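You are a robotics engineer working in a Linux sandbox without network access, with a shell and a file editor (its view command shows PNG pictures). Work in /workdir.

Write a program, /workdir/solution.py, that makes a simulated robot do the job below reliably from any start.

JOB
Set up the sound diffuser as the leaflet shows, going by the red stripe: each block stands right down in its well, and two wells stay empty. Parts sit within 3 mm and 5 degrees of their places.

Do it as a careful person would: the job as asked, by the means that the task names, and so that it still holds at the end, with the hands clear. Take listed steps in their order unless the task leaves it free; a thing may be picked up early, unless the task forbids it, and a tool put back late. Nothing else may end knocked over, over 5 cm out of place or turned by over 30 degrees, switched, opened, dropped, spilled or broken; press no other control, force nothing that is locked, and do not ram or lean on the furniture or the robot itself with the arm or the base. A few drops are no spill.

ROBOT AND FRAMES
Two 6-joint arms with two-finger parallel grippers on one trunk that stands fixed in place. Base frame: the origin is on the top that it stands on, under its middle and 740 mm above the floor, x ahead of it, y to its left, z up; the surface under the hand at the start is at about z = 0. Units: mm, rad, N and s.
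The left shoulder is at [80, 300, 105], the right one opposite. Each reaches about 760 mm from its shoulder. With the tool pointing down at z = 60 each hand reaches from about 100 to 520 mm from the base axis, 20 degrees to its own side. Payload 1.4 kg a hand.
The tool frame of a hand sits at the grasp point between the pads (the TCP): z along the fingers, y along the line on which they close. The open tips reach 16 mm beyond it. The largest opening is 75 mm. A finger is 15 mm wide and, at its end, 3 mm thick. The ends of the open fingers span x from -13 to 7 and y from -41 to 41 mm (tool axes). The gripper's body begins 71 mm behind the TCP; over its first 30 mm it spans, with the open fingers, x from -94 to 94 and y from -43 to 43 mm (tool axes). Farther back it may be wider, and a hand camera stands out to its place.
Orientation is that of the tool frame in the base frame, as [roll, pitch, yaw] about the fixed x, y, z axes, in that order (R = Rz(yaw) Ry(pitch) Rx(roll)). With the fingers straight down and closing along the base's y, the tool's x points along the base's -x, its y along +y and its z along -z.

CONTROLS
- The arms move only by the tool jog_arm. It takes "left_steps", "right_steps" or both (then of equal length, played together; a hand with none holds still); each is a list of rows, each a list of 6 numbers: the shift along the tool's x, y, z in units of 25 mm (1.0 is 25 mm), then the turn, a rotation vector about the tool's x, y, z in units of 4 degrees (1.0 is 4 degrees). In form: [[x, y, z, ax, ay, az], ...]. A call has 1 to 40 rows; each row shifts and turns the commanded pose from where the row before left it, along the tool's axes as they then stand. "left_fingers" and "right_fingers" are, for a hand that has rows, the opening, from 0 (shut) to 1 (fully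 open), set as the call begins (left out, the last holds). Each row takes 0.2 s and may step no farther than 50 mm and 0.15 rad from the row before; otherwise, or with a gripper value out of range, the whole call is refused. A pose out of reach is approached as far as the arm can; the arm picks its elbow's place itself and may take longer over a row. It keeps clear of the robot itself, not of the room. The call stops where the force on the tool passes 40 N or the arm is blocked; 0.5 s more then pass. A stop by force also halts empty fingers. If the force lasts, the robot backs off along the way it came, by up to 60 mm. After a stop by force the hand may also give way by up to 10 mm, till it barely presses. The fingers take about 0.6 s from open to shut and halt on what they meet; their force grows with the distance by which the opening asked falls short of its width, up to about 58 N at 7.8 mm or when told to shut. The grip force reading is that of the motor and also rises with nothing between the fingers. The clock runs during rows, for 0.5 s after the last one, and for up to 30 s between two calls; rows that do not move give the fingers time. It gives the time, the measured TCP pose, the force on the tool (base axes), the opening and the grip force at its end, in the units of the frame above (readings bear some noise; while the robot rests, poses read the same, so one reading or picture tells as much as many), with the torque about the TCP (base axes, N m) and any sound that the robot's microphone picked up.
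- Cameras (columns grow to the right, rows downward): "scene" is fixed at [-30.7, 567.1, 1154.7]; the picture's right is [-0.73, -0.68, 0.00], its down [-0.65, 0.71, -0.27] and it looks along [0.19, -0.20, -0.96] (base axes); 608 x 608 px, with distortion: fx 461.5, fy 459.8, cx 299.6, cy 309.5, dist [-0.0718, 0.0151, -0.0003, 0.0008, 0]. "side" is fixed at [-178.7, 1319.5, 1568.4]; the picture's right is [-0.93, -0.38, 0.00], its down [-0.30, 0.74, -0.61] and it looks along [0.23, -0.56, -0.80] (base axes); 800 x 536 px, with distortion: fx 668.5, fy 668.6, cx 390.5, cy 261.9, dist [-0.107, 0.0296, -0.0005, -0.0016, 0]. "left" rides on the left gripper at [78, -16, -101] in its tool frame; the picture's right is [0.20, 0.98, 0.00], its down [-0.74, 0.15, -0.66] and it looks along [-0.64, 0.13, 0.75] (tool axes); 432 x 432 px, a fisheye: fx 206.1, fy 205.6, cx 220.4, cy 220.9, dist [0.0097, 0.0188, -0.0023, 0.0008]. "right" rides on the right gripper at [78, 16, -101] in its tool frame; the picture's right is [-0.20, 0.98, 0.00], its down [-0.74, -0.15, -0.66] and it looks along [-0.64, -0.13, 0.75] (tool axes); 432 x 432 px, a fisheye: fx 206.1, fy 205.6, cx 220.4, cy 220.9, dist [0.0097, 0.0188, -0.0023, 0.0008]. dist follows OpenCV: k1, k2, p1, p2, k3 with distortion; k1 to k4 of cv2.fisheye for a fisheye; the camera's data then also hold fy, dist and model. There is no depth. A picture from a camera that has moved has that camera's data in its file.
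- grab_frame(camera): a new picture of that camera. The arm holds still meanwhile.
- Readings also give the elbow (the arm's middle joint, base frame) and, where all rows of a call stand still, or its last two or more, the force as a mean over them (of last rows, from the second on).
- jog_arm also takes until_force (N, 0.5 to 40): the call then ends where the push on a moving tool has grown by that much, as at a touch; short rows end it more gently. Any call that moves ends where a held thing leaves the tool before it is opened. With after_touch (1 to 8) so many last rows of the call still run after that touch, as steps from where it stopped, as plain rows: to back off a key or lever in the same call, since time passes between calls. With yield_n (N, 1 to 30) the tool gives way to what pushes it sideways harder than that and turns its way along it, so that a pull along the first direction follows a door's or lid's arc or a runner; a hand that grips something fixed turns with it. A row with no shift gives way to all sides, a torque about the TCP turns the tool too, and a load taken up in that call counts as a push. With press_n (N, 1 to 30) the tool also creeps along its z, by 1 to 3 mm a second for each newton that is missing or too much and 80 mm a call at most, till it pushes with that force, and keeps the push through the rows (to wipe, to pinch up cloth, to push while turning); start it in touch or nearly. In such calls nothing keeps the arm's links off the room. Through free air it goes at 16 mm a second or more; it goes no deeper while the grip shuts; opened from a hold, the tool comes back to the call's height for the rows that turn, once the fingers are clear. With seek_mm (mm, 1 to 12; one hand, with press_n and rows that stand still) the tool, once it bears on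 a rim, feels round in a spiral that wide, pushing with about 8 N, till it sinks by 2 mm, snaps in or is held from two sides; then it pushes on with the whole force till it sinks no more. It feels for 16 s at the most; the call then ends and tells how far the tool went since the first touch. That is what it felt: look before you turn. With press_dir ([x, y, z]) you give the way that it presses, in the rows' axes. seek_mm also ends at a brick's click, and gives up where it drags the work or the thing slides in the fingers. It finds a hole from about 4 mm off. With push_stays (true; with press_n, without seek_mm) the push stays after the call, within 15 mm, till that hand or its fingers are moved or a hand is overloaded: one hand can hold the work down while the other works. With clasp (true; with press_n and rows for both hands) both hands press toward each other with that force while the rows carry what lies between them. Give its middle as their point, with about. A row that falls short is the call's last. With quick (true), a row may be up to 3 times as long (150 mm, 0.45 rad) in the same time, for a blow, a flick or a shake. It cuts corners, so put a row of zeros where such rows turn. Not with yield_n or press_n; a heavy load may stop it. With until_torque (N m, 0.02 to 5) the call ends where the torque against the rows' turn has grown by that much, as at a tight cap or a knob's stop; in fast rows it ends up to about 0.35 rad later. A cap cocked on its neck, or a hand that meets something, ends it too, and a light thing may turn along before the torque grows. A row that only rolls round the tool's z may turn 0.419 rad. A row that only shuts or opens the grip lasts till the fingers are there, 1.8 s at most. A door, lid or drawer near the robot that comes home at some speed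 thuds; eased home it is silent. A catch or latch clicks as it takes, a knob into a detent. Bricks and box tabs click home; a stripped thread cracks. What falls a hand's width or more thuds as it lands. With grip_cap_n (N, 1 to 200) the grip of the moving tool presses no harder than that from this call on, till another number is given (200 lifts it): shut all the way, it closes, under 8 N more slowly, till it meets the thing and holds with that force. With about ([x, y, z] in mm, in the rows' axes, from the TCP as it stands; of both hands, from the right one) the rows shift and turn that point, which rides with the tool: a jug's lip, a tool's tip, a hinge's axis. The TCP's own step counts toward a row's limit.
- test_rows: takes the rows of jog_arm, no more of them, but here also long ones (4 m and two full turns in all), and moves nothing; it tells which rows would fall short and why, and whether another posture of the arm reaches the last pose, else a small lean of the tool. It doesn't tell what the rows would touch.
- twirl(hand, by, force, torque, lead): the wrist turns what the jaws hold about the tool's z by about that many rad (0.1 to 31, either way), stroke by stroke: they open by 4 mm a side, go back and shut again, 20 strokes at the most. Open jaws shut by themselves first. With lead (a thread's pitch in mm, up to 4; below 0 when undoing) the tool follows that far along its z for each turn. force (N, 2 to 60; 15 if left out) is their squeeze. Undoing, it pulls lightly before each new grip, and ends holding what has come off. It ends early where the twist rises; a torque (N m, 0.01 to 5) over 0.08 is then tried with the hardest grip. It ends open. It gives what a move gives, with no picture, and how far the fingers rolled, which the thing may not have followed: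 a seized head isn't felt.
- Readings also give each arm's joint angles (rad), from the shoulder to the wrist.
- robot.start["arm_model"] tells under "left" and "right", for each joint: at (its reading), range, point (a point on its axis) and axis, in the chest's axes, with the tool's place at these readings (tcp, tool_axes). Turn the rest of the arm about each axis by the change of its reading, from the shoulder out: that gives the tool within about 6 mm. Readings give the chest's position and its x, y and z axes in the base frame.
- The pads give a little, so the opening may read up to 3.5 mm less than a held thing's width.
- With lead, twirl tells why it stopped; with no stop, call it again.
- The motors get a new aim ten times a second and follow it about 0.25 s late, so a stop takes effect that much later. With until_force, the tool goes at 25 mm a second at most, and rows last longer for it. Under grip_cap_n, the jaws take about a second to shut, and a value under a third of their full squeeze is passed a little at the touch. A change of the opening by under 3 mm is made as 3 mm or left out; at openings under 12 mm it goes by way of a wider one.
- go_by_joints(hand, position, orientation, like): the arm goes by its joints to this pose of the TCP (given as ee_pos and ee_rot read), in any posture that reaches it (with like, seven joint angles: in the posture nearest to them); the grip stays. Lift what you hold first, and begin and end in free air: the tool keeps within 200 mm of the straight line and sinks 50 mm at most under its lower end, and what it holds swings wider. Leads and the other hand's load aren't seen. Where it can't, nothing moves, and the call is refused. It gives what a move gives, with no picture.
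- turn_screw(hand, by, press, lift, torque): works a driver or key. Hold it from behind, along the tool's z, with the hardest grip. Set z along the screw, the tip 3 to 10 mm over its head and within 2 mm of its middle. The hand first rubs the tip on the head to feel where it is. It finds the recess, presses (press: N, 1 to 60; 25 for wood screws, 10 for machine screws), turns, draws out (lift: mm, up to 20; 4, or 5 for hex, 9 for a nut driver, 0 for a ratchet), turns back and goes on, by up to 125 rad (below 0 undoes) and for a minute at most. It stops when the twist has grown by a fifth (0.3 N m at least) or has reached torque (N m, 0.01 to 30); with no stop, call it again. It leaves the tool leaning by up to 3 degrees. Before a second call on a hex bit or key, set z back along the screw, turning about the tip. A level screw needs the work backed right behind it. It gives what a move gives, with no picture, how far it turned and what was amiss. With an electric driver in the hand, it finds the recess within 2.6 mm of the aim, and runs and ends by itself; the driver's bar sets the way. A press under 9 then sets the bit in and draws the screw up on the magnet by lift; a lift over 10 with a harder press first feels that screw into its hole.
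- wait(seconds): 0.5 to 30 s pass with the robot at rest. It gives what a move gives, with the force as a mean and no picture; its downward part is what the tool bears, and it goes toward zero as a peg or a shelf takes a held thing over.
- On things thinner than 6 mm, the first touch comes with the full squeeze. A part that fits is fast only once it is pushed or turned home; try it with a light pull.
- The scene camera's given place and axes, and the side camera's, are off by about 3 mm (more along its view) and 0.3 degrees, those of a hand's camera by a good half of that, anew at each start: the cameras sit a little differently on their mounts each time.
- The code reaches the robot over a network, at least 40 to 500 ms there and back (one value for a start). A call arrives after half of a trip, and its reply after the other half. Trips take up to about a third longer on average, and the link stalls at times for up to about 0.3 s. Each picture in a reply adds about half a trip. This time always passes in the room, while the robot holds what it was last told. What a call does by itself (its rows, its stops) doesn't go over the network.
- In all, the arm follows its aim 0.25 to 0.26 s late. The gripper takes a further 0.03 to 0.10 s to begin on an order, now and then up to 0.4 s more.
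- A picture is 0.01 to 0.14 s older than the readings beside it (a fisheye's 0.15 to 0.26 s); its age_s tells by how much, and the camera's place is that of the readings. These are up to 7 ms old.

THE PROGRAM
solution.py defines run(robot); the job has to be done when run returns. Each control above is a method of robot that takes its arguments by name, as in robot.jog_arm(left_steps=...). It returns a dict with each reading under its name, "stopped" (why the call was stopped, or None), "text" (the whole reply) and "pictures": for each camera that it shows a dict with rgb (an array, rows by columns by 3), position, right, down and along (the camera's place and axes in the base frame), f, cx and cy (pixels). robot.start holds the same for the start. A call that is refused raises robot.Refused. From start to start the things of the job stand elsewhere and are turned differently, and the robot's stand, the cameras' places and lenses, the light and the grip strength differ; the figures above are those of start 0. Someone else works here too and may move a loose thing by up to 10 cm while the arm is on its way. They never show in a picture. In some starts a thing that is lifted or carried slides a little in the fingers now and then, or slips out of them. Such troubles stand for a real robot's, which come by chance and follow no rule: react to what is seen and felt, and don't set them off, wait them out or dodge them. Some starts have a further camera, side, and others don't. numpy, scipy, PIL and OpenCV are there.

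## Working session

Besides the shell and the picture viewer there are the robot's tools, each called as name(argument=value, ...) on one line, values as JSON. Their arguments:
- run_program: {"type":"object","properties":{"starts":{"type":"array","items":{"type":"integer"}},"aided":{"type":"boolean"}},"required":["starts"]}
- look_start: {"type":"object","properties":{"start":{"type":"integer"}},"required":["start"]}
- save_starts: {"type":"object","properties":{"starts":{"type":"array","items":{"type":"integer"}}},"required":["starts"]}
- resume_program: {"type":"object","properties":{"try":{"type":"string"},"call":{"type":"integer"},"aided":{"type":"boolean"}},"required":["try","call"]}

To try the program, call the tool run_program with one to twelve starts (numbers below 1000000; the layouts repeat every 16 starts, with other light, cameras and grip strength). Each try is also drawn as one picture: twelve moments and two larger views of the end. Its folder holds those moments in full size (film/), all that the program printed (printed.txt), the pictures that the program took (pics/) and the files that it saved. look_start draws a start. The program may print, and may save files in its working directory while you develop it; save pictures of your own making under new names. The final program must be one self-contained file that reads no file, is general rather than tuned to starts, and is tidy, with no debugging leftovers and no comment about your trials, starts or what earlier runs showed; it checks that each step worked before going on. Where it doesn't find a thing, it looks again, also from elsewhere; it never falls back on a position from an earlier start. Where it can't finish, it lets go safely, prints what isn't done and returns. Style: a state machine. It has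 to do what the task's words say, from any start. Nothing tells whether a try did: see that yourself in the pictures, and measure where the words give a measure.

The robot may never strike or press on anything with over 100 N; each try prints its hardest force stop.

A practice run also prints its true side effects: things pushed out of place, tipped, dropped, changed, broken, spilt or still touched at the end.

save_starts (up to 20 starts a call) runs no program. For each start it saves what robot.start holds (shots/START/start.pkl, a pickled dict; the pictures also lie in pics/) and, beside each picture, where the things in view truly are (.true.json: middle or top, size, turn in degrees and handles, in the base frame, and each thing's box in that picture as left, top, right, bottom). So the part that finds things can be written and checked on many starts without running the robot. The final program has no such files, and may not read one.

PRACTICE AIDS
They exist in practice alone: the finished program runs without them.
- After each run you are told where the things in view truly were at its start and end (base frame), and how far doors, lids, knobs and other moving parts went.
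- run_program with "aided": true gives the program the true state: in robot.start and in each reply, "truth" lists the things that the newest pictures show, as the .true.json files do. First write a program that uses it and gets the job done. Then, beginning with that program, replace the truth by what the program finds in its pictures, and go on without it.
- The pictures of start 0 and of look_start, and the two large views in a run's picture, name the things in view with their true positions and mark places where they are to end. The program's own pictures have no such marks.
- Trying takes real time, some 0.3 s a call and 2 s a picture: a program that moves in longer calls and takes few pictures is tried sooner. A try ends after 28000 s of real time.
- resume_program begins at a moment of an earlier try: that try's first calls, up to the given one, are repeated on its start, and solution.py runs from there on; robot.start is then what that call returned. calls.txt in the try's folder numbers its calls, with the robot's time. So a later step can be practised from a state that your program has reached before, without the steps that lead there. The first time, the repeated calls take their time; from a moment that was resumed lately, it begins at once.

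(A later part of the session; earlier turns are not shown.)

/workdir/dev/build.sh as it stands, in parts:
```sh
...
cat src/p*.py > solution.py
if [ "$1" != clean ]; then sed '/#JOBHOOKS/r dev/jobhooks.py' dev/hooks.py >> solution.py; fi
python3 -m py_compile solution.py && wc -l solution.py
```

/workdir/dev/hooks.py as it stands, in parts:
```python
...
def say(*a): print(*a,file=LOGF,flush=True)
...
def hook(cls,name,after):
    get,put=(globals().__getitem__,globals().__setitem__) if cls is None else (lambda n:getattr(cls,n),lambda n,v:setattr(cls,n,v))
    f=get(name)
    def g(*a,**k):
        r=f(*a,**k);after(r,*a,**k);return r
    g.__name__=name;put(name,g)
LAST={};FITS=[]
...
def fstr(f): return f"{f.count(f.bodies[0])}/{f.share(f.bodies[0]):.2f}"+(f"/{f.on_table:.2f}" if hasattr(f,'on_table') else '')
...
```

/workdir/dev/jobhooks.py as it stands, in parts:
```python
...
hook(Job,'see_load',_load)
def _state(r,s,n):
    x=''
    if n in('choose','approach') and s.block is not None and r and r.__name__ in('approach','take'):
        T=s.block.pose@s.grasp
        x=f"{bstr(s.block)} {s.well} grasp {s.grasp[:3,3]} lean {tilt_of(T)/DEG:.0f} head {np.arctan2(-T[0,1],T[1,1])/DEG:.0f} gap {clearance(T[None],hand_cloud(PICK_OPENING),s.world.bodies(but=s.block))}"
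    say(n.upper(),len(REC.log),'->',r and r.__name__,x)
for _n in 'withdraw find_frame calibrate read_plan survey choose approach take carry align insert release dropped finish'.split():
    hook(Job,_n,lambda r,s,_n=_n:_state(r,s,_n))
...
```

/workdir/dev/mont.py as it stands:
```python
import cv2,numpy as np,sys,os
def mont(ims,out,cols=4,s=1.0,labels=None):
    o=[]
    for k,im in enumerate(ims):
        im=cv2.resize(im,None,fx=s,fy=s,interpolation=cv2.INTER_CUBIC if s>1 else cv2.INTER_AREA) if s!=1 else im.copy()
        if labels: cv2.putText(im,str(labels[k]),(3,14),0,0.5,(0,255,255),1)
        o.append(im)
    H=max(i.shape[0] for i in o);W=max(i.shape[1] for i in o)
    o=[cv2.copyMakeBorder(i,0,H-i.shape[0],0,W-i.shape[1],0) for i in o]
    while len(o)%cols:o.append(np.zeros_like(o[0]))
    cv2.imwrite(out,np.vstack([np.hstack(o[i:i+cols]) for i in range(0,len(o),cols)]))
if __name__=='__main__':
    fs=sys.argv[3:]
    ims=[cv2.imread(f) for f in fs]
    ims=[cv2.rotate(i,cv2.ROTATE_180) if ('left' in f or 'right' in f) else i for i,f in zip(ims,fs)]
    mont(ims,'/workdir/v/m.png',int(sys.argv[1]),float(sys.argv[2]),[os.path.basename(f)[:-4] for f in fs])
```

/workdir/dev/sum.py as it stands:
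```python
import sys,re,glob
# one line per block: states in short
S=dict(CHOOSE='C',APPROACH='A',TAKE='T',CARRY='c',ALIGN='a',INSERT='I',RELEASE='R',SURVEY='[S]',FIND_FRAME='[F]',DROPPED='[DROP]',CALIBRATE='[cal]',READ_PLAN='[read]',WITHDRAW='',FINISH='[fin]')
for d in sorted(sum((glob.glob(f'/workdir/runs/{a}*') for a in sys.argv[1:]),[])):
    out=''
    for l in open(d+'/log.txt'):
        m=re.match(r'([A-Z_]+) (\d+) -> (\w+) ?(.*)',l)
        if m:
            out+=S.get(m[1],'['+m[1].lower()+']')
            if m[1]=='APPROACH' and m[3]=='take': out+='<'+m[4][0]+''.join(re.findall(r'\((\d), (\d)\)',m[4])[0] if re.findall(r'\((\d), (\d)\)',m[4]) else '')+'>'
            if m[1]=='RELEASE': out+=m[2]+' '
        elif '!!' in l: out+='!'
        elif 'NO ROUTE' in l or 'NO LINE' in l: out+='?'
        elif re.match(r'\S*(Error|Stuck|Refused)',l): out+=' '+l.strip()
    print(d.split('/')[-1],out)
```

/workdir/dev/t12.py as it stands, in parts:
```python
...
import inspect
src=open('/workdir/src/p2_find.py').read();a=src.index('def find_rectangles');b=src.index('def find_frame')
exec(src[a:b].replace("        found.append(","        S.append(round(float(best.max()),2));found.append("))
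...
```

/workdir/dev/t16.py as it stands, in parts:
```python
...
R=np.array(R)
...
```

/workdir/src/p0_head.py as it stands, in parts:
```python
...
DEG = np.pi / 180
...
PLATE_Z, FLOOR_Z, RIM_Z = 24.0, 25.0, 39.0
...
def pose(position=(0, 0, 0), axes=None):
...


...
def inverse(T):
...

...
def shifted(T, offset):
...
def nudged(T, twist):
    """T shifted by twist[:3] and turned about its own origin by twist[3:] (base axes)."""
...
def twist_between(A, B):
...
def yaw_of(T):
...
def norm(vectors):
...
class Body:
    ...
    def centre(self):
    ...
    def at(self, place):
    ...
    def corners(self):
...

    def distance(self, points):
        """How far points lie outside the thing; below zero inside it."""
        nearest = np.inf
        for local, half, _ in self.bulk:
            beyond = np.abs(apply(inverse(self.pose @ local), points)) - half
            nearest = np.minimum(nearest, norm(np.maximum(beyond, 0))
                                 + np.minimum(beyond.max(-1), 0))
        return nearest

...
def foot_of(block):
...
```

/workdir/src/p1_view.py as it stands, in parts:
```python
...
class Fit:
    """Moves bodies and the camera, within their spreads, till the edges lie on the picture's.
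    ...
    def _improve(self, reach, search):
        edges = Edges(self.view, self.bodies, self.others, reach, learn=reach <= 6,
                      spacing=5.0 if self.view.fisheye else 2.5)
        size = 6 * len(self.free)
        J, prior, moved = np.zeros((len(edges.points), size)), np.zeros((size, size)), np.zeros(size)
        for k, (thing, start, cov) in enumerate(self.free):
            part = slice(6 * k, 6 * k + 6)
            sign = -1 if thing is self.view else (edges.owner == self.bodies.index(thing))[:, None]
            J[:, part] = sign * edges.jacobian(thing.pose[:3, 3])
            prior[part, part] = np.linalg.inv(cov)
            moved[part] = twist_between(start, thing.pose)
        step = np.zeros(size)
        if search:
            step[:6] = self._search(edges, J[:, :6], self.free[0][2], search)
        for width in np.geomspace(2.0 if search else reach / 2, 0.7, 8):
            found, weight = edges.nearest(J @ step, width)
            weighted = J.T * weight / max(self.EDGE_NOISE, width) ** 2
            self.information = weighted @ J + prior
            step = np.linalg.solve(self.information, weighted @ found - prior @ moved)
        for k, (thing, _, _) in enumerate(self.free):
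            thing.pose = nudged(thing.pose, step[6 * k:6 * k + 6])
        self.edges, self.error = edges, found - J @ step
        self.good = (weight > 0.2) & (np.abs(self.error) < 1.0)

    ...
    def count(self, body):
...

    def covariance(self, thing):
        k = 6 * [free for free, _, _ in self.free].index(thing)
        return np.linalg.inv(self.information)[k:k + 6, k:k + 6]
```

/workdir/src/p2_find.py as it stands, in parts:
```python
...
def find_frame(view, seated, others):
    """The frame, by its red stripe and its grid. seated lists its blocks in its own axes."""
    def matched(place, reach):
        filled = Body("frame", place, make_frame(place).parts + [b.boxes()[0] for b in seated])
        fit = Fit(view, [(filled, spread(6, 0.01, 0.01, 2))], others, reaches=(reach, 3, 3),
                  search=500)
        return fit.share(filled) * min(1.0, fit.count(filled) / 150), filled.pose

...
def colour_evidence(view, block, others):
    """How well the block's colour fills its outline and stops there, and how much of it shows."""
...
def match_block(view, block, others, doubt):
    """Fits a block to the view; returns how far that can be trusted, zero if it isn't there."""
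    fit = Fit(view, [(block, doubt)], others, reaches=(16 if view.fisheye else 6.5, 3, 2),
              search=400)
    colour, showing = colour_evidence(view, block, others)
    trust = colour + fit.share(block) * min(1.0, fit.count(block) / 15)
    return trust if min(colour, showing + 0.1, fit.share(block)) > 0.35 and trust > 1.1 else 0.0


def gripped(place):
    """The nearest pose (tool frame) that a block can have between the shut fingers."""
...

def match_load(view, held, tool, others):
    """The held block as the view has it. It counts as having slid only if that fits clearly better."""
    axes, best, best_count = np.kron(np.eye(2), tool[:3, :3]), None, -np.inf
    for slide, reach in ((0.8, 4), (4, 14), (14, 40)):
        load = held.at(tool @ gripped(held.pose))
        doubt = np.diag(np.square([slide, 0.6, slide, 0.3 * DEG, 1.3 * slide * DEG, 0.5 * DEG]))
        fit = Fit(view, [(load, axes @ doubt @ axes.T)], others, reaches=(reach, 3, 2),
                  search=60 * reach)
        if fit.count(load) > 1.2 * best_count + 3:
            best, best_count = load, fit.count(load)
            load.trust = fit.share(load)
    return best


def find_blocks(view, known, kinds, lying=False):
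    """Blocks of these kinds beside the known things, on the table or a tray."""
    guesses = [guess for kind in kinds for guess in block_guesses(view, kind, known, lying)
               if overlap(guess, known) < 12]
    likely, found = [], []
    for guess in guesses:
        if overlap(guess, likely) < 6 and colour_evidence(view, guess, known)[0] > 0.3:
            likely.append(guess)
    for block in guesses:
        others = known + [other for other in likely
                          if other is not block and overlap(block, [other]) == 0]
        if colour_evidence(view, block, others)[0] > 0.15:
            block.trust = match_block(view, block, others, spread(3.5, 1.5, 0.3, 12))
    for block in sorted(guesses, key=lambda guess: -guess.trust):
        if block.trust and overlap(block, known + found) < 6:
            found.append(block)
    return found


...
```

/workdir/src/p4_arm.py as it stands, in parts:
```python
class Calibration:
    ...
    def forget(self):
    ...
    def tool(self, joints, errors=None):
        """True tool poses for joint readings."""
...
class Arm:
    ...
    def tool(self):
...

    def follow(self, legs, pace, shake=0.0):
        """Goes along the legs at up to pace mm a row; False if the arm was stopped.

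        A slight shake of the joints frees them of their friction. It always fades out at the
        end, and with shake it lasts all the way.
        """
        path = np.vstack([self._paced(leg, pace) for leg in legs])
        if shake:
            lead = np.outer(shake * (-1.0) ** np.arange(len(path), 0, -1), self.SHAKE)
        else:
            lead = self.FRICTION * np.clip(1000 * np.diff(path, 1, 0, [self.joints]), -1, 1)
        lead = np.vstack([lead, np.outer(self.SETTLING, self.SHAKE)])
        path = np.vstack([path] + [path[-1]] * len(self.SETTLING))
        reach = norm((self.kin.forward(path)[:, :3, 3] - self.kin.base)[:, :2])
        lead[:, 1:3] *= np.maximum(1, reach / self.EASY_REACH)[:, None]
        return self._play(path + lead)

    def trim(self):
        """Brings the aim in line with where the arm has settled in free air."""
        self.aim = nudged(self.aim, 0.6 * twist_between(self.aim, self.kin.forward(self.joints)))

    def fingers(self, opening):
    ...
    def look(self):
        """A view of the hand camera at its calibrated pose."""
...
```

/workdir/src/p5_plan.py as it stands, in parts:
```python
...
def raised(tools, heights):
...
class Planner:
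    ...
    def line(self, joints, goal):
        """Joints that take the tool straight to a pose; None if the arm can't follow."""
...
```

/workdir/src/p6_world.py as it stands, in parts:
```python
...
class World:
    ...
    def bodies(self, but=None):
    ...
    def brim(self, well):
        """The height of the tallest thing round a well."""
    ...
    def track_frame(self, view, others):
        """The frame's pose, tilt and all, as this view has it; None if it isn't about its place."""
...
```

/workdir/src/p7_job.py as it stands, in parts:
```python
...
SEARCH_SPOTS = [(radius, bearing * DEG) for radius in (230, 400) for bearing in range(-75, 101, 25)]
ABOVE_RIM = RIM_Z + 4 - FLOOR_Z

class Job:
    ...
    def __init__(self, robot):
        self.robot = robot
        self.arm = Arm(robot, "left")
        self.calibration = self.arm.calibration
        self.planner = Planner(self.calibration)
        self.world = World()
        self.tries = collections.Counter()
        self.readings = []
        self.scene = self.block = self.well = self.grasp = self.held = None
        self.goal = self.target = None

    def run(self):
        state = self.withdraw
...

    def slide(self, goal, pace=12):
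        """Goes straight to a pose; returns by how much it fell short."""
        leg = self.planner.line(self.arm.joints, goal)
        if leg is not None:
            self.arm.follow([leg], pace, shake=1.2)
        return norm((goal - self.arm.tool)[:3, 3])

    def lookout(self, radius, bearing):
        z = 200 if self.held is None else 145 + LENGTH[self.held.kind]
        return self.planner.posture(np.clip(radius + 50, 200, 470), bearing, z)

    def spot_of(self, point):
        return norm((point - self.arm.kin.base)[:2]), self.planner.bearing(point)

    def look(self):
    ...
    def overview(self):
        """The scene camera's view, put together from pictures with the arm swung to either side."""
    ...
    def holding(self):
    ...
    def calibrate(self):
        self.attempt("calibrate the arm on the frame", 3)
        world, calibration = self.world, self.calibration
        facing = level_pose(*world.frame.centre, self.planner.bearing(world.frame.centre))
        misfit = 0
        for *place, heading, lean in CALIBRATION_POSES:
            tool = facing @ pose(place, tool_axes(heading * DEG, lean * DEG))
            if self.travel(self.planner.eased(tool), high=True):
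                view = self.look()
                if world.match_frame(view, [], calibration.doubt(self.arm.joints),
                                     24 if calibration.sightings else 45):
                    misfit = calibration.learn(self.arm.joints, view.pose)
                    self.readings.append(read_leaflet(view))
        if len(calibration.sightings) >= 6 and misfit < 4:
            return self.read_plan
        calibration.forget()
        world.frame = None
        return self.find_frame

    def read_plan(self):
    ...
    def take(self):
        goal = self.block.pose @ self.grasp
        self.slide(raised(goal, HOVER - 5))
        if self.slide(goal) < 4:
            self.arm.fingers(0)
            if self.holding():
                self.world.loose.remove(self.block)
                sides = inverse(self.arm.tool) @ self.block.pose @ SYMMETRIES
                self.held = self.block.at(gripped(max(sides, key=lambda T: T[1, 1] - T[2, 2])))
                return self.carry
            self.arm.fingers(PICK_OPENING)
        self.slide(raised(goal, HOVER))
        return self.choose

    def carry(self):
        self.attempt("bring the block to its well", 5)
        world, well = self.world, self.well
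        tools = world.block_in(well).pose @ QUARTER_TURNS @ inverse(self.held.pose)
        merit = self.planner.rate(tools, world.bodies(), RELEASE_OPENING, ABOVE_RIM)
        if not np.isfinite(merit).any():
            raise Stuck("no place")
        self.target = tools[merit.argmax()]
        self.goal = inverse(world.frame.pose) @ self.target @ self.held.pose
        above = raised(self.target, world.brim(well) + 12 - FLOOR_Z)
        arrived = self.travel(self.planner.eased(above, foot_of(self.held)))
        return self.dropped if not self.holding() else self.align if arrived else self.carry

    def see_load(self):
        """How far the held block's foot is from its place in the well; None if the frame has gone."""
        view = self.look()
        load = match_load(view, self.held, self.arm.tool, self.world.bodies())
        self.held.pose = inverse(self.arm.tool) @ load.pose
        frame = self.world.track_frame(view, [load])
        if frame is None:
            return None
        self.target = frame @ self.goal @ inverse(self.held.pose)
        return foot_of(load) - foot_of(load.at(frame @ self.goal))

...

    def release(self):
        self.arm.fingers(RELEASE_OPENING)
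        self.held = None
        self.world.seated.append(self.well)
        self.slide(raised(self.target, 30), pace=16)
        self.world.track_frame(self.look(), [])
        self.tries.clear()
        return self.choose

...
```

View /workdir/v/a.png

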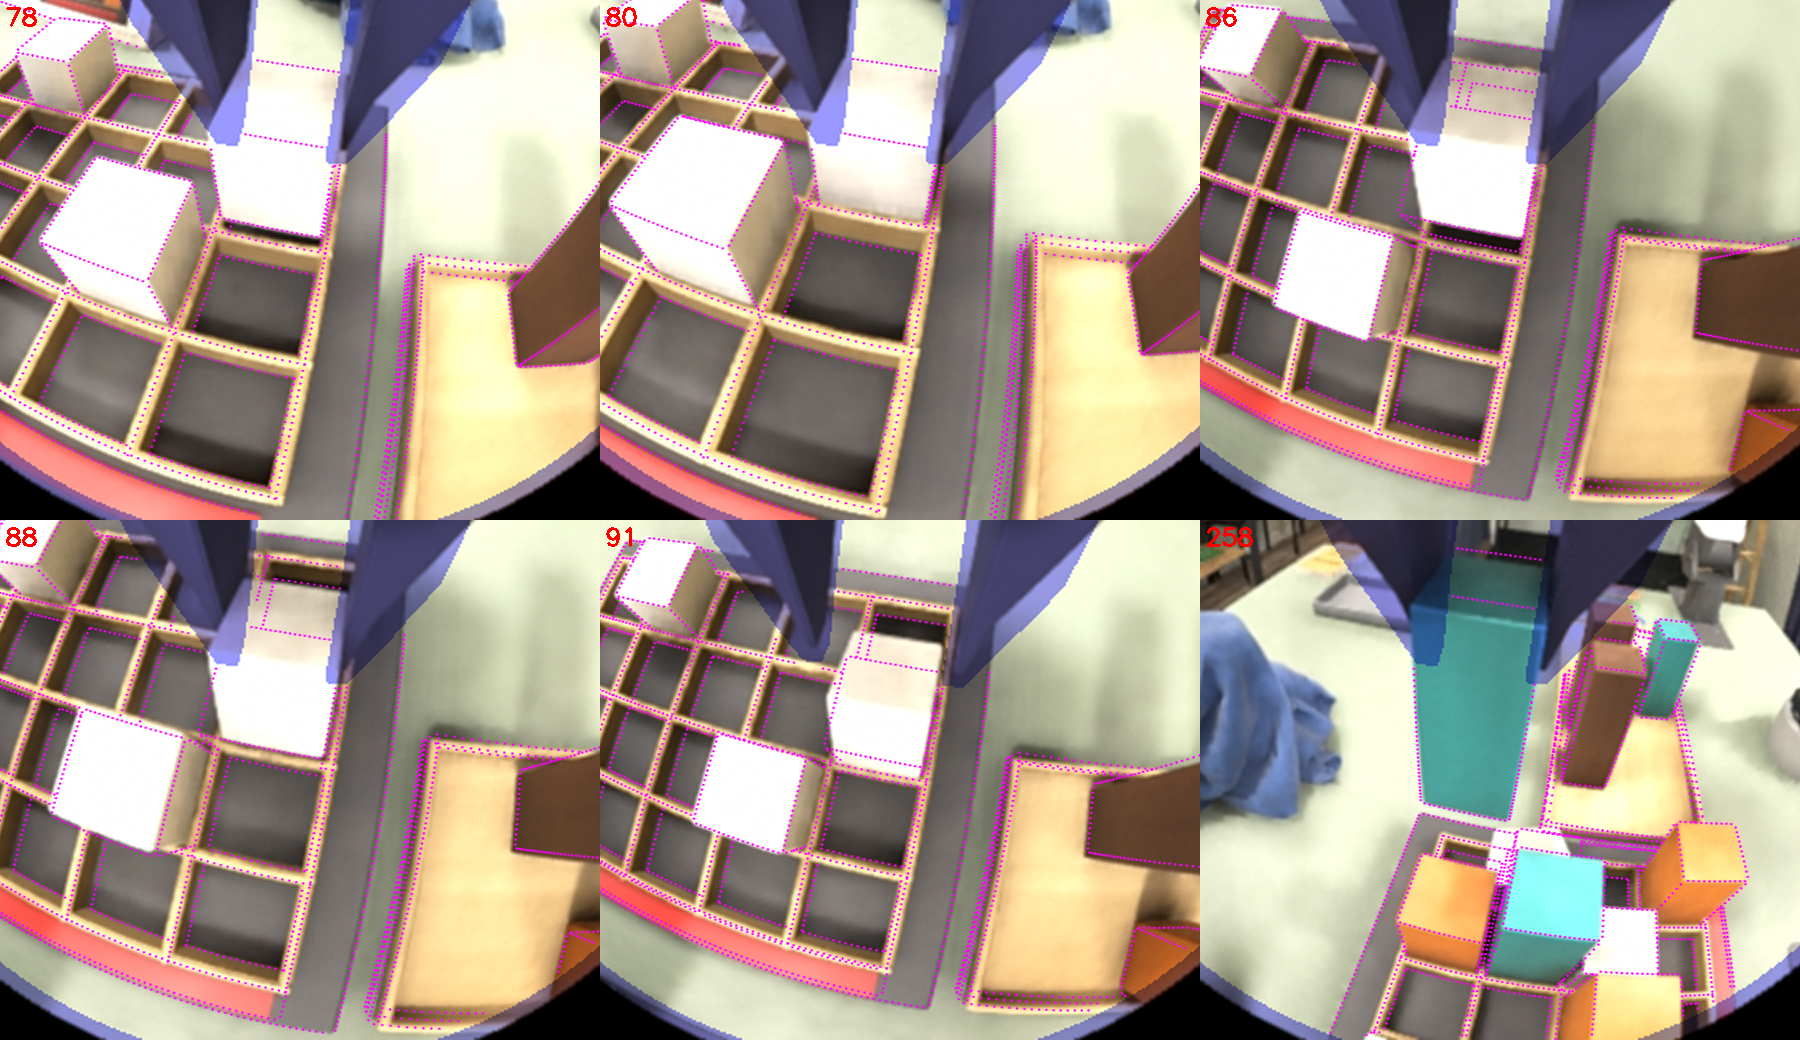

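```bash
cd /workdir && python3 - <<'E'
s=open('src/p2_find.py').read()
a=s.index("def match_load");b=s.index("def find_blocks")
s=s[:a]+'''def match_load(view, held, tool, others, slides):
    """The held block (tool frame) as the view has it, trying each of these amounts of slide.

    A wider slide is believed only if it fits clearly better.
    """
    axes, best = np.kron(np.eye(2), tool[:3, :3]), None
    for slide in slides:
        load, reach = held.at(tool @ gripped(held.pose)), 2 + 3 * slide
        doubt = np.diag(np.square([slide, 0.6, slide, 0.3 * DEG, 1.3 * slide * DEG, 0.5 * DEG]))
        fit = Fit(view, [(load, axes @ doubt @ axes.T)], others, reaches=(reach, 3, 2),
                  search=int(60 * reach))
        trust = fit.merit(load) + colour_evidence(view, load, others)[0]
        if best is None or trust > best.trust + 0.1:
            best = held.at(inverse(tool) @ load.pose)
            best.trust = trust
    return best


'''+s[b:]
s=s.replace("colour + fit.share(block) * min(1.0, fit.count(block) / 15)","colour + fit.merit(block)")
s=s.replace("fit.share(filled) * min(1.0, fit.count(filled) / 150)","fit.merit(filled, 150)")
open('src/p2_find.py','w').write(s)
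s=open('src/p1_view.py').read()
a=s.index("    def covariance(self")
s=s[:a]+'''    def merit(self, body, enough=15):
        return self.share(body) * min(1.0, self.count(body) / enough)
'''
s=s.replace('''            self.information = weighted @ J + prior
            step = np.linalg.solve(self.information, weighted @ found - prior @ moved)''','''            step = np.linalg.solve(weighted @ J + prior, weighted @ found - prior @ moved)''')
open('src/p1_view.py','w').write(s)
s=open('src/p0_head.py').read()
s=s.replace('''    def distance(self, points):''','''    def offset(self, other):
        """How far the corners lie from those of the same thing in another pose, at most."""
        return norm(self.corners()[:, None] - other.corners()).min(1).max()

    def distance(self, points):''')
open('src/p0_head.py','w').write(s)
s=open('src/p4_arm.py').read()
s=s.replace("0.6 * twist_between","0.15 * twist_between")
s=s.replace("def follow(self, legs, pace, shake=0.0):","def follow(self, legs, pace, shake=0.0, settle=True):")
s=s.replace('''        lead = np.vstack([lead, np.outer(self.SETTLING, self.SHAKE)])
        path = np.vstack([path] + [path[-1]] * len(self.SETTLING))
''','''        settling = self.SETTLING if settle else (0,)
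        lead = np.vstack([lead, np.outer(settling, self.SHAKE)])
        path = np.vstack([path] + [path[-1]] * len(settling))
''')
s=s.replace('''It always fades out at the
        end, and with shake it lasts all the way.''','''With settle one fades out at
        the end, and with shake one lasts all the way.''')
open('src/p4_arm.py','w').write(s)

s=open('src/p7_job.py').read()
a=s.index("    def slide(");b=s.index("    def lookout")
s=s[:a]+'''    def slide(self, goal, pace=12):
        """Goes straight to a pose, downwards in stages; returns by how much it fell short."""
        start = self.arm.tool
        twist = twist_between(start, goal)
        for share in np.linspace(0, 1, int(max(0, -twist[2]) / 38) + 2)[1:]:
            stage = nudged(start, share * twist)
            leg = self.planner.line(self.arm.joints, stage)
            if leg is None or not self.arm.follow([leg], pace, shake=1.2, settle=share == 1):
                break
            if norm((stage - self.arm.tool)[:3, 3]) > 10:
                break
        return norm((goal - self.arm.tool)[:3, 3])

'''+s[b:]
s=s.replace("self.align if arrived else self.carry","self.gauge if arrived else self.carry")
s=s.replace("if self.slide(goal) < 4:","if self.slide(goal) < 5:")
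a=s.index("    def see_load");b=s.index("    def release")
s=s[:a]+'''    def see_load(self, view, slides):
        return match_load(view, self.held, self.arm.tool, self.world.bodies(), slides)

    def aim(self, view):
        """How far the held block's foot is from its place in the well; None if the frame has gone."""
        (load,) = self.load()
        frame = self.world.track_frame(view, [load])
        if frame is None:
            return None
        self.target = frame @ self.goal @ inverse(self.held.pose)
        return foot_of(load) - foot_of(load.at(frame @ self.goal))

    def gauge(self):
        """Sees how the block sits in the fingers. Two views have to agree on any slide."""
        opinions, start = [self.held], self.arm.tool
        for step in GAUGE_STEPS:
            view = self.look()
            if not self.holding():
                return self.dropped
            if self.aim(view) is None:
                return self.find_frame
            seen = self.see_load(view, (0.8, 4, 12))
            if min(seen.offset(other) for other in opinions) < 3:
                break
            opinions.append(seen)
            self.slide(shifted(start, step))
        self.held = seen
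        return self.align if len(opinions) == 1 else self.carry

    def align(self):
        """Steers the block down between its neighbours till it hangs just over its well."""
        for tolerance in np.arange(1.0, 3.5, 0.3):
            off = foot_of(self.load()[0]) - foot_of(self.held.at(self.place))
            if norm(off[:2]) < tolerance and off[2] < ABOVE_RIM + 5:
                return self.insert
            short = self.slide(self.target(off[2] if norm(off[:2]) > 3 else ABOVE_RIM))
            if not self.holding():
                return self.dropped
            view = self.look()
            if short > 6 or not self.aim(view):
                break
        return self.carry

    def insert(self):
        short = self.slide(self.target(-1.5), pace=5)
        return self.dropped if not self.holding() else self.release if short < 6.5 else self.carry

'''+s[b:]
a=s.index("    def aim(");b=s.index("    def gauge")
s=s[:a]+'''    def aim(self, view):
        """Takes the block's place from where this view has the frame; False if that has gone."""
        frame = self.world.track_frame(view, self.load())
        if frame is not None:
            self.place = frame @ self.goal
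        return frame is not None

    def target(self, height):
        """The tool's pose with the held block this high over its place."""
        return raised(self.place @ inverse(self.held.pose), height)

'''+s[b:]
s=s.replace("if self.aim(view) is None:","if not self.aim(view):")
s=s.replace('''        self.target = tools[merit.argmax()]
        self.goal = inverse(world.frame.pose) @ self.target @ self.held.pose
        above = raised(self.target, world.brim(well) + 12 - FLOOR_Z)
''','''        self.place = tools[merit.argmax()] @ self.held.pose
        self.goal = inverse(world.frame.pose) @ self.place
        above = self.target(world.brim(well) + 14 - FLOOR_Z)
''')
s=s.replace('"bring the block to its well", 5','"bring the block to its well", 12')
s=s.replace("self.goal = self.target = None","self.goal = self.place = None")
s=s.replace('''        self.held = None
        self.world.seated.append(self.well)
        self.slide(raised(self.target, 30), pace=16)
''','''        self.slide(self.target(30), pace=16)
        self.held = None
        self.world.seated.append(self.well)
''')
s=s.replace('''        if len(calibration.sightings) >= 6 and misfit < 4:
            return self.read_plan
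        calibration.forget()
        world.frame = None
        return self.find_frame
''','''        frame = find_frame(self.overview(), [], [])
        moved = frame is not None and frame.offset(world.frame) > 4
        if len(calibration.sightings) >= 6 and misfit < 4 and not moved:
            return self.read_plan
        calibration.forget()
        world.frame = frame
        return self.calibrate if frame else self.find_frame
''')
s=s.replace("ABOVE_RIM = ","GAUGE_STEPS = [(0, 25, 10), (0, -25, 10), (25, 0, 5), (-25, 0, 5)]\nABOVE_RIM = ")
open('src/p7_job.py','w').write(s)

s=open('dev/jobhooks.py').read()
b=s.index("def _state")
s='''def hstr(h): return f"{h.centre} {np.arctan2(h.pose[0,2],-h.pose[2,2])/DEG:.1f}"
hook(Job,'see_load',lambda r,s,v,sl:say('   load',len(REC.log),hstr(s.held),'->',hstr(r),f'd {r.offset(s.held):.1f} trust {r.trust:.2f}',' '.join(map(fstr,FITS[-len(sl):]))))
hook(Job,'aim',lambda r,s,v:say('   aim',len(REC.log),r,foot_of(s.load()[0])-foot_of(s.held.at(s.place)),fstr(LAST['fit']),s.world.frame.centre[:2],round(yaw_of(s.world.frame.pose)/DEG,1)))
'''+s[b:]
s=s.replace("carry align","carry gauge align")
open('dev/jobhooks.py','w').write(s)
s=open('dev/sum.py').read().replace("CARRY='c',","CARRY='c',GAUGE='g',").replace("elif '!!' in l","elif l.startswith('   aim'): out+='.'\n        elif '!!' in l");open('dev/sum.py','w').write(s)
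E
dev/build.sh
```

```text
1726 solution.py
```

run_program(starts=[2,3,5,10], aided=true)

```text
start 2: the program ran to its end; ended at 1378 s after 473 calls; force stops 0; side effects: df block17 is still touched; picture: runs/017_start2/film.png
truly, at the start (base frame, mm): diffuser frame middle [260.0, 263.0, 20.0], turned -90.0 degrees; short block middle [160.0, 506.0, 28.0], turned -99.0 degrees; short block middle [174.0, 90.0, 28.0], turned -88.0 degrees; short block middle [164.0, 573.0, 28.0], turned -96.0 degrees; short block middle [176.0, -178.0, 28.0], turned -85.0 degrees; short block middle [175.0, -111.0, 28.0], turned -89.0 degrees; medium block middle [156.0, 439.0, 40.0], turned -97.0 degrees; medium block middle [168.0, 640.0, 40.0], turned -90.0 degrees; medium block middle [172.0, 707.0, 40.0], turned -94.0 degrees; medium block middle [175.0, 23.0, 40.0], turned -94.0 degrees; long block middle [175.0, -44.0, 53.0], turned -87.0 degrees; long block middle [228.0, 469.0, 53.0], turned -95.0 degrees; long block middle [246.0, -144.0, 53.0], turned -95.0 degrees; long block middle [245.0, -77.0, 53.0], turned -88.0 degrees; extra long block middle [236.0, 602.0, 65.0], turned -96.0 degrees; extra long block middle [240.0, 669.0, 65.0], turned -89.0 degrees
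truly, at the end (base frame, mm): diffuser frame middle [260.0, 263.0, 20.0], turned -90.0 degrees; short block middle [198.0, 304.0, 48.0], turned 90.0 degrees; short block middle [280.0, 181.0, 48.0], turned 90.0 degrees; short block middle [239.0, 222.0, 48.0], turned 91.0 degrees; short block middle [322.0, 304.0, 48.0], turned 0.0 degrees; short block middle [280.0, 345.0, 48.0], turned 0.0 degrees; medium block middle [198.0, 180.0, 60.0], turned 0.0 degrees; medium block middle [239.0, 345.0, 60.0], turned 89.0 degrees; medium block middle [321.0, 222.0, 60.0], turned 90.0 degrees; medium block middle [239.0, 262.0, 60.0], turned 179.0 degrees; long block middle [239.0, 303.0, 73.0], turned 90.0 degrees; long block middle [280.0, 221.0, 73.0], turned -179.0 degrees; long block middle [321.0, 181.0, 73.0], turned -91.0 degrees; long block middle [321.0, 345.0, 73.0], turned 0.0 degrees; extra long block middle [321.0, 263.0, 85.0], turned -180.0 degrees; extra long block middle [240.0, 669.0, 65.0], turned -89.0 degrees
CRASH
END t 1377.8 calls 473 real 1636 cpu 89

start 3: the program ran to its end; ended at 1229 s after 458 calls; force stops 0; side effects: df block13 is still touched; picture: runs/017_start3/film.png
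truly, at the start (base frame, mm): diffuser frame middle [260.0, 260.0, 20.0], turned -90.0 degrees; short block middle [181.0, 503.0, 28.0], turned -92.0 degrees; short block middle [181.0, 88.0, 28.0], turned -88.0 degrees; short block middle [178.0, 570.0, 28.0], turned -89.0 degrees; short block middle [181.0, -180.0, 28.0], turned -85.0 degrees; short block middle [181.0, -113.0, 28.0], turned -89.0 degrees; medium block middle [184.0, 436.0, 40.0], turned -90.0 degrees; medium block middle [175.0, 637.0, 40.0], turned -83.0 degrees; medium block middle [172.0, 703.0, 40.0], turned -87.0 degrees; medium block middle [181.0, 21.0, 40.0], turned -94.0 degrees; long block middle [181.0, -46.0, 53.0], turned -87.0 degrees; long block middle [253.0, 472.0, 53.0], turned -88.0 degrees; long block middle [251.0, -146.0, 53.0], turned -95.0 degrees; long block middle [251.0, -79.0, 53.0], turned -88.0 degrees; extra long block middle [247.0, 606.0, 65.0], turned -89.0 degrees; extra long block middle [244.0, 673.0, 65.0], turned -82.0 degrees
truly, at the end (base frame, mm): diffuser frame middle [260.0, 260.0, 20.0], turned -90.0 degrees; short block middle [199.0, 301.0, 48.0], turned 90.0 degrees; short block middle [281.0, 178.0, 48.0], turned 90.0 degrees; short block middle [239.0, 219.0, 48.0], turned 90.0 degrees; short block middle [322.0, 301.0, 48.0], turned -1.0 degrees; short block middle [280.0, 342.0, 48.0], turned 0.0 degrees; medium block middle [239.0, 260.0, 60.0], turned 180.0 degrees; medium block middle [198.0, 178.0, 60.0], turned 0.0 degrees; medium block middle [321.0, 219.0, 60.0], turned 89.0 degrees; medium block middle [240.0, 342.0, 60.0], turned 0.0 degrees; long block middle [239.0, 301.0, 73.0], turned 89.0 degrees; long block middle [280.0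, 219.0, 73.0], turned -180.0 degrees; long block middle [321.0, 178.0, 73.0], turned -90.0 degrees; long block middle [321.0, 342.0, 73.0], turned 0.0 degrees; extra long block middle [199.0, 343.0, 102.0], turned 180.0 degrees; extra long block middle [244.0, 673.0, 65.0], turned -82.0 degrees
CRASH
END t 1229.1 calls 458 real 1472 cpu 90

start 5: the program ran to its end; ended at 1213 s after 433 calls; force stops 0; side effects: df block16 is still touched; picture: runs/017_start5/film.png
truly, at the start (base frame, mm): diffuser frame middle [260.0, 260.0, 20.0], turned -90.0 degrees; short block middle [181.0, 499.0, 28.0], turned -95.0 degrees; short block middle [181.0, 88.0, 28.0], turned -88.0 degrees; short block middle [181.0, 566.0, 28.0], turned -92.0 degrees; short block middle [181.0, -180.0, 28.0], turned -85.0 degrees; short block middle [181.0, -113.0, 28.0], turned -89.0 degrees; medium block middle [181.0, 432.0, 40.0], turned -93.0 degrees; medium block middle [181.0, 633.0, 40.0], turned -86.0 degrees; medium block middle [181.0, 700.0, 40.0], turned -90.0 degrees; medium block middle [181.0, 21.0, 40.0], turned -94.0 degrees; long block middle [181.0, -46.0, 53.0], turned -87.0 degrees; long block middle [251.0, 466.0, 53.0], turned -91.0 degrees; long block middle [251.0, -146.0, 53.0], turned -95.0 degrees; long block middle [251.0, -79.0, 53.0], turned -88.0 degrees; extra long block middle [251.0, 600.0, 65.0], turned -92.0 degrees; extra long block middle [251.0, 667.0, 65.0], turned -85.0 degrees
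truly, at the end (base frame, mm): diffuser frame middle [260.0, 260.0, 20.0], turned -90.0 degrees; short block middle [199.0, 301.0, 48.0], turned 90.0 degrees; short block middle [239.0, 219.0, 48.0], turned 180.0 degrees; short block middle [281.0, 342.0, 48.0], turned -90.0 degrees; short block middle [322.0, 301.0, 48.0], turned 0.0 degrees; short block middle [280.0, 178.0, 48.0], turned -1.0 degrees; medium block middle [321.0, 219.0, 60.0], turned -90.0 degrees; medium block middle [198.0, 178.0, 60.0], turned 0.0 degrees; medium block middle [239.0, 342.0, 60.0], turned 90.0 degrees; medium block middle [239.0, 260.0, 60.0], turned -90.0 degrees; long block middle [239.0, 301.0, 73.0], turned -91.0 degrees; long block middle [280.0, 219.0, 73.0], turned 180.0 degrees; long block middle [322.0, 342.0, 73.0], turned -1.0 degrees; long block middle [321.0, 178.0, 73.0], turned -90.0 degrees; extra long block middle [199.0, 219.0, 85.0], turned -180.0 degrees; extra long block middle [251.0, 666.0, 65.0], turned -85.0 degrees
CRASH
END t 1212.5 calls 433 real 1442 cpu 85

start 10: the program ran to its end; ended at 748 s after 267 calls; force stops 0; side effects: none; picture: runs/017_start10/film.png
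truly, at the start (base frame, mm): diffuser frame middle [260.0, 260.0, 20.0], turned -90.0 degrees; short block middle [181.0, 499.0, 28.0], turned -95.0 degrees; short block middle [181.0, 88.0, 28.0], turned -88.0 degrees; short block middle [181.0, 566.0, 28.0], turned -92.0 degrees; short block middle [181.0, -180.0, 28.0], turned -85.0 degrees; short block middle [181.0, -113.0, 28.0], turned -89.0 degrees; medium block middle [181.0, 432.0, 40.0], turned -93.0 degrees; medium block middle [181.0, 633.0, 40.0], turned -86.0 degrees; medium block middle [181.0, 700.0, 40.0], turned -90.0 degrees; medium block middle [181.0, 21.0, 40.0], turned -94.0 degrees; long block middle [181.0, -46.0, 53.0], turned -87.0 degrees; long block middle [251.0, 466.0, 53.0], turned -91.0 degrees; long block middle [251.0, -146.0, 53.0], turned -95.0 degrees; long block middle [251.0, -79.0, 53.0], turned -88.0 degrees; extra long block middle [251.0, 600.0, 65.0], turned -92.0 degrees; extra long block middle [251.0, 667.0, 65.0], turned -85.0 degrees
truly, at the end (base frame, mm): diffuser frame middle [260.0, 260.0, 20.0], turned -90.0 degrees; short block middle [239.0, 219.0, 48.0], turned 90.0 degrees; short block middle [280.0, 342.0, 48.0], turned 0.0 degrees; short block middle [198.0, 301.0, 48.0], turned 90.0 degrees; short block middle [322.0, 301.0, 48.0], turned 0.0 degrees; short block middle [281.0, 178.0, 48.0], turned 0.0 degrees; medium block middle [240.0, 260.0, 60.0], turned 180.0 degrees; medium block middle [322.0, 219.0, 60.0], turned 90.0 degrees; medium block middle [198.0, 178.0, 60.0], turned 0.0 degrees; medium block middle [189.0, 50.0, 23.0], turned 10.0 degrees; long block middle [181.0, -46.0, 53.0], turned -87.0 degrees; long block middle [251.0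, 465.0, 53.0], turned -91.0 degrees; long block middle [251.0, -146.0, 53.0], turned -95.0 degrees; long block middle [251.0, -79.0, 53.0], turned -88.0 degrees; extra long block middle [251.0, 599.0, 65.0], turned -92.0 degrees; extra long block middle [251.0, 666.0, 65.0], turned -85.0 degrees
CRASH
END t 748.0 calls 267 real 852 cpu 73
```

```bash
cd /workdir; python3 dev/sum.py 017 | sed 's/\(c\.g\.\.*aI\?\)\1\1\+/{\1}*/g'; for s in 2 3 5; do grep -E '^   (move|load|aim)' runs/017_start$s/log.txt | tail -7 | cut -c1-150; grep 'APPROACH.*take' runs/017_start$s/log.txt | tail -1; done
```

```text
017_start10 [F][cal][read][S]CA<w13>Tc.g...aIR61 CA<w01>Tc..gc..gc.g..aIR87 CA<w24>Tc.g..aIR105 CA<w20>Tc.g..aIR121 CA<w31>Tc.g...aIc.g.aIc....gc..gc..gc...gc...gc.g.aIc.g.aIR188 CA<o33>Tc.g.aIR205 CA<o04>Tc..gc.g..aIR228 CA<o12>Tc.g..aIR246 CA<o10>T!c[DROP][S]CA[S] <run_path>.Stuck: no grasp
017_start2 [F][cal][read][S]CA<w20>Tc.g.aIR55 CA<w31>Tc.g.aIR73 CA<w01>Tc.g.aIR89 CA<w13>Tc.g.aIR105 CA<w24>Tc.g..aIR125 CA<o04>Tc.g..aIR144 CA<o10>Tc.g..aIR163 CA<o33>Tc.g....aIR186 CA<o12>Tc.g.aIR202 CA<t30>Tc.g....aIR224 CA<t34>Tc.g.....aIR247 CA<t23>Tc.g.....aIR272 CA<t11>Tc.g..aIc.g.aIc.g...aIc.g.aIR312 CA<b32>Tc..gc.g.aIR332 CA<b03>Tc.g.aIR348 CA<b21>Tc.g.aIc.?.gc.g.ac.g......aIR393 CA<b00>Tc.g..a{c.g.a}* <run_path>.Stuck: could not bring the block to its well
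017_start3 [F][cal][read][S]CA<w20>Tc.g.aIR55 CA<w01>Tc.g..aIR73 CA<w13>Tc.g.aIR89 CA<w24>Tc.g..aIR108 CA<w31>Tc....gc.g..aIR134 CA<o33>Tc..gc.g.aIR155 CA<o04>Tc.g.aIR173 CA<o12>Tc.g.aIR188 CA<o10>Tc.g.....aIR212 CA<t30>Tc..gc.g....aIR238 CA<t34>Tc.g..aIR255 CA<t23>Tc.g..aIc..gc..gc.g......aIR299 CA<t11>Tc.g..aIR317 CA<b32>Tc.g...aIR337 CA<b03>Tc.g......aIR362 CA<b21>Tc.g...aIR383 CA<b00>T{c.g.a}*c.?.g{c.g.a}* <run_path>.Stuck: could not bring the block to its well
017_start5 [F][cal][read][S]CA<w31>Tc..gc.g.aIR60 CA<w01>Tc.g..aIR78 CA<w24>Tc..gc.g.aIR96 CA<w13>Tc.g.aIR113 CA<w20>Tc.g.aIR128 CA<o33>Tc.g..aIR145 CA<o10>Tc.g..aIc.g..aIc.g.aIR178 CA<o04>Tc.g.aIR197 CA<o12>Tc.g.aIR212 CA<t30>Tc..gc.g...aIR236 CA<t34>Tc.g..aIR253 CA<t23>Tc.g..aIR273 CA<t11>Tc.?.gc.g.aIR292 CA<b32>Tc..gc.g...aIR317 CA<b03>Tc..gc...gc.g..aIR346 CA<b21>Tc..gc.g..ac.g....ac.g.....ac.g...ac.g....aIR421 CA<b00>TCA<b00>T <run_path>.Stuck: no place
   move 468 t 1368.6 [189.9 348.8 249.3] err [-0.4  0.3 -0.7 -0.2  0.2  0.2] F [-1.0, 0.0, -2.1] w 35.2 
   aim 469 True [ -0.6   0.  109.2] 187/0.92 [251.7 266.7] 0.4
   load 469 [31.9 -0.9 46.1] -31.4 -> [31.8 -0.7 46.4] -31.4 d 0.4 trust 1.55 55/0.77 54/0.76 54/0.76
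   move 470 t 1371.8 [191.3 349.2 219.8] err [ 0.5  0.7  1.   0.  -0.2  0.1] F [1.2, -0.6, 0.1] w 35.2 
   move 471 t 1373.8 [192.6 348.8 189.4] err [ 0.5  0.2  1.   0.  -0.2 -0.1] F [-0.9, 2.3, 0.5] w 35.2 
   move 472 t 1377.8 [193.5 349.  158.2] err [ 0.3  0.4  0.2  0.1 -0.2 -0.1] F [-0.6, 1.6, 0.3] w 35.2 
   aim 473 False [ 0.5  0.7 18.2] 124/0.43 [251.7 266.7] 0.4
APPROACH 396 -> take b(238,-13,66|5,1|2.9) (0, 0) grasp [ 0.  0. 57.] lean 33 head -85 gap [25.]
   move 453 t 1220.9 [184.9 347.7 251.4] err [-1.   0.1  0.1 -0.2  0.2 -0.1] F [-1.5, 0.5, -0.6] w 35.4 
   aim 454 True [ -1.3   0.5 110.5] 200/0.90 [253.3 268.1] 0.0
   load 454 [30.8 -0.  48.7] -29.8 -> [30.8 -0.  48.6] -29.7 d 0.2 trust 1.58 52/0.75 52/0.75 52/0.75
   move 455 t 1223.5 [187.3 349.7 222.3] err [-0.9  0.9  1.8 -0.2 -0.2 -0.2] F [1.3, -0.3, 1.4] w 35.4 
   move 456 t 1225.3 [191.7 349.7 191.7] err [-0.1  0.3  2.  -0.2 -0.2 -0.2] F [-0.1, -0.6, -1.0] w 35.4 
   move 457 t 1229.1 [196.  351.1 161. ] err [ 0.6  1.   2.1 -0.  -0.3 -0. ] F [2.2, -2.1, -0.9] w 35.4 
   aim 458 False [ 1.   1.  20.2] 141/0.47 [253.3 268.1] 0.0
APPROACH 386 -> take b(238,620,66|-0,1|2.8) (0, 0) grasp [ 0.  0. 57.] lean 33 head 90 gap [24.4]
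   move 423 t 1186.2 [255.6 538.2 162.6] err [ 4.6 -2.3 -1.3 -0.3 -0.8 -0.2] F [1.1, 0.2, 0.0] w 46.5 
   move 425 t 1190.4 [253.8 541.5 157.8] err [ 3.4 -1.4 -0.9 -0.2 -0.6 -0.1] F [0.5, 0.8, 0.5] w 46.5 
   move 426 t 1194.4 [255.2 541.3 121.8] err [ 4.8 -1.5  0.1 -0.1 -0.8  0. ] F [0.8, 1.8, 1.4] w 46.5 
   move 427 t 1198.5 [254.1 540.7 162.5] err [ 3.7 -2.2 -1.2 -0.2 -0.6 -0.2] F [-0.5, 0.2, -0.4] w 46.5 
   move 429 t 1203.1 [254.3 541.5 163.4] err [ 3.9 -1.4 -0.3 -0.3 -0.7 -0.1] F [0.6, 1.0, 0.5] w 46.5 
   move 431 t 1207.0 [254.8 540.9 158.2] err [ 3.5 -1.3 -0.2 -0.3 -0.7 -0.2] F [-0.4, -0.4, -0.4] w 46.5 
   move 432 t 1211.0 [255.1 540.3 121.2] err [ 3.7 -1.9 -0.2 -0.2 -0.6 -0.3] F [-0.7, 0.1, -0.7] w 46.5 
APPROACH 430 -> take b(251,543,64|-3,0|2.8) (0, 0) grasp [ 0.  0. 57.] lean 32 head 87 gap [25.]
```

```bash
cd /workdir && python3 dev/t16.py 017_start5 >/dev/null; sed -n '/APPROACH 249/,$p' runs/017_start10/log.txt | cut -c1-330 | head -22; python3 - <<'E'
exec(open('/workdir/dev/lib.py').read())
D=load('017_start10')
for n in (253,):
    k,e=D['log'][n-1][1:];print(len(k['left_steps']),e['text'][:700])
for n,(a,k,e) in enumerate(D['log']):
    if n>252 and a=='grab_frame': print([t for t in e['truth'] if 'medium' in t['name']][-1]);break
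E
```

```text
APPROACH 249 -> take o(186,9,40|-3,1|2.3) (1, 0) grasp [ 0. -0. 26.] lean 17 head -93 gap [4.5]
   move 250 t 693.0 [186.    8.5 103.3] err [ 0.  -0.5  0.1  0.  -0.2  0. ] F [-0.3, 0.0, -0.8] w 49.2 
   move 251 t 696.8 [186.9   8.6  67.5] err [ 0.9 -0.5  1.2 -0.3 -0.2  0.1] F [-0.1, 0.1, -0.3] w 49.2 
   fingers 0 35.5 53.2 [0.44, -1.33, 0.13]
TAKE 252 -> carry 
   !! 253 jog_arm {'stopped': 'stopped in row 6 (left hand): the held thing left the tool; the commanded pose is now the measured one', 'stopped in row 6 (left hand)': 'the held thing left the tool; the commanded pose is now the measured one'}
   move 253 t 700.6 [189.    8.2 197.9] err [ -41.3 -307.1   52.    -2.     0.5  -93.1] F [-0.3, 0.0, 0.3] w 0.0 FAILED
CARRY 253 -> dropped 
   fingers 48.0 47.5 0.0 [0.28, -0.29, 0.26]
DROPPED 254 -> survey 
   confirm 255 9  
   review 255 10 +o(194,62,40|-6,0|2.2) 
SURVEY 255 -> choose 
CHOOSE 255 -> approach o(194,62,40|-6,0|2.2) (1, 0) grasp [-0.  7. 32.] lean 16 head -6 gap [4.]
   fingers 48.0 47.5 0.0 [0.55, 0.14, -0.03]
   move 257 t 712.0 [185.9  62.8 113.3] err [-0.8 -0.1 -0.8  0.1  0.1 -0.2] F [-1.1, 0.3, -0.7] w 47.5 
   confirm 258 9 -o(194,62,40|-6,0|2.2) ~t(189,-57,54|3,0|2.8)5 ~b(263,46,65|-0,0|2.7)7 ~b(261,-22,65|4,0|2.9)5 
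APPROACH 258 -> survey 
   confirm 259 9 ~t(262,-92,54|1,0|2.8)4 ~t(262,-160,54|-5,0|2.5)6 
   review 259 9  
   move 260 t 720.7 [208.3  18.8 198.9] err [-1.2  0.3 -1.   0.3 -0.  -0.1] F [-0.6, 0.1, -1.2] w 47.5 
   confirm 261 9 ~b(258,46,65|1,1|2.9)6 
40 time_s: 700.6
left_ee_pos: [200.4, 29.1, 192.1]
left_ee_rot: [-3.121, 0.211, 1.435]
left_ft_force: [-0.3, 0.0, 0.3]
left_ft_torque: [0.0, 0.05, 0.0]
left_width: 0.0
left_finger_force: 40.5
left_joint angles: [1.098, 0.15, 0.0, 1.375, 1.452, 1.433, -0.599]
left_elbow: [87.0, 247.0, 366.0]
right_ee_pos: [94.4, -496.9, 200.3]
right_ee_rot: [-3.14, 0.174, 1.744]
right_ft_force: [0.0, 0.6, 0.5]
right_ft_torque: [0.04, 0.0, -0.02]
right_width: 75.0
right_finger_force: 0.0
right_joint angles: [-1.398, -0.218, 0.0, 1.7, 1.485, 1.573, 0.0]
right_elbow: [53.9, -263.1, 363.0]
left joints allow a turn about the tool's z of: [1.396, -2.793]
chest position: [0.1, -0.0, 105.1]
chest axes: [[1.0, 0.0, 0.0],
{'name': 'medium block', 'centre': [189.0, 50.0, 23.0], 'size': [36.0, 36.0, 70.0], 'yaw': 10.0, 'tilt': 90, 'foot_top_z': [5.0, 41.0]}
```

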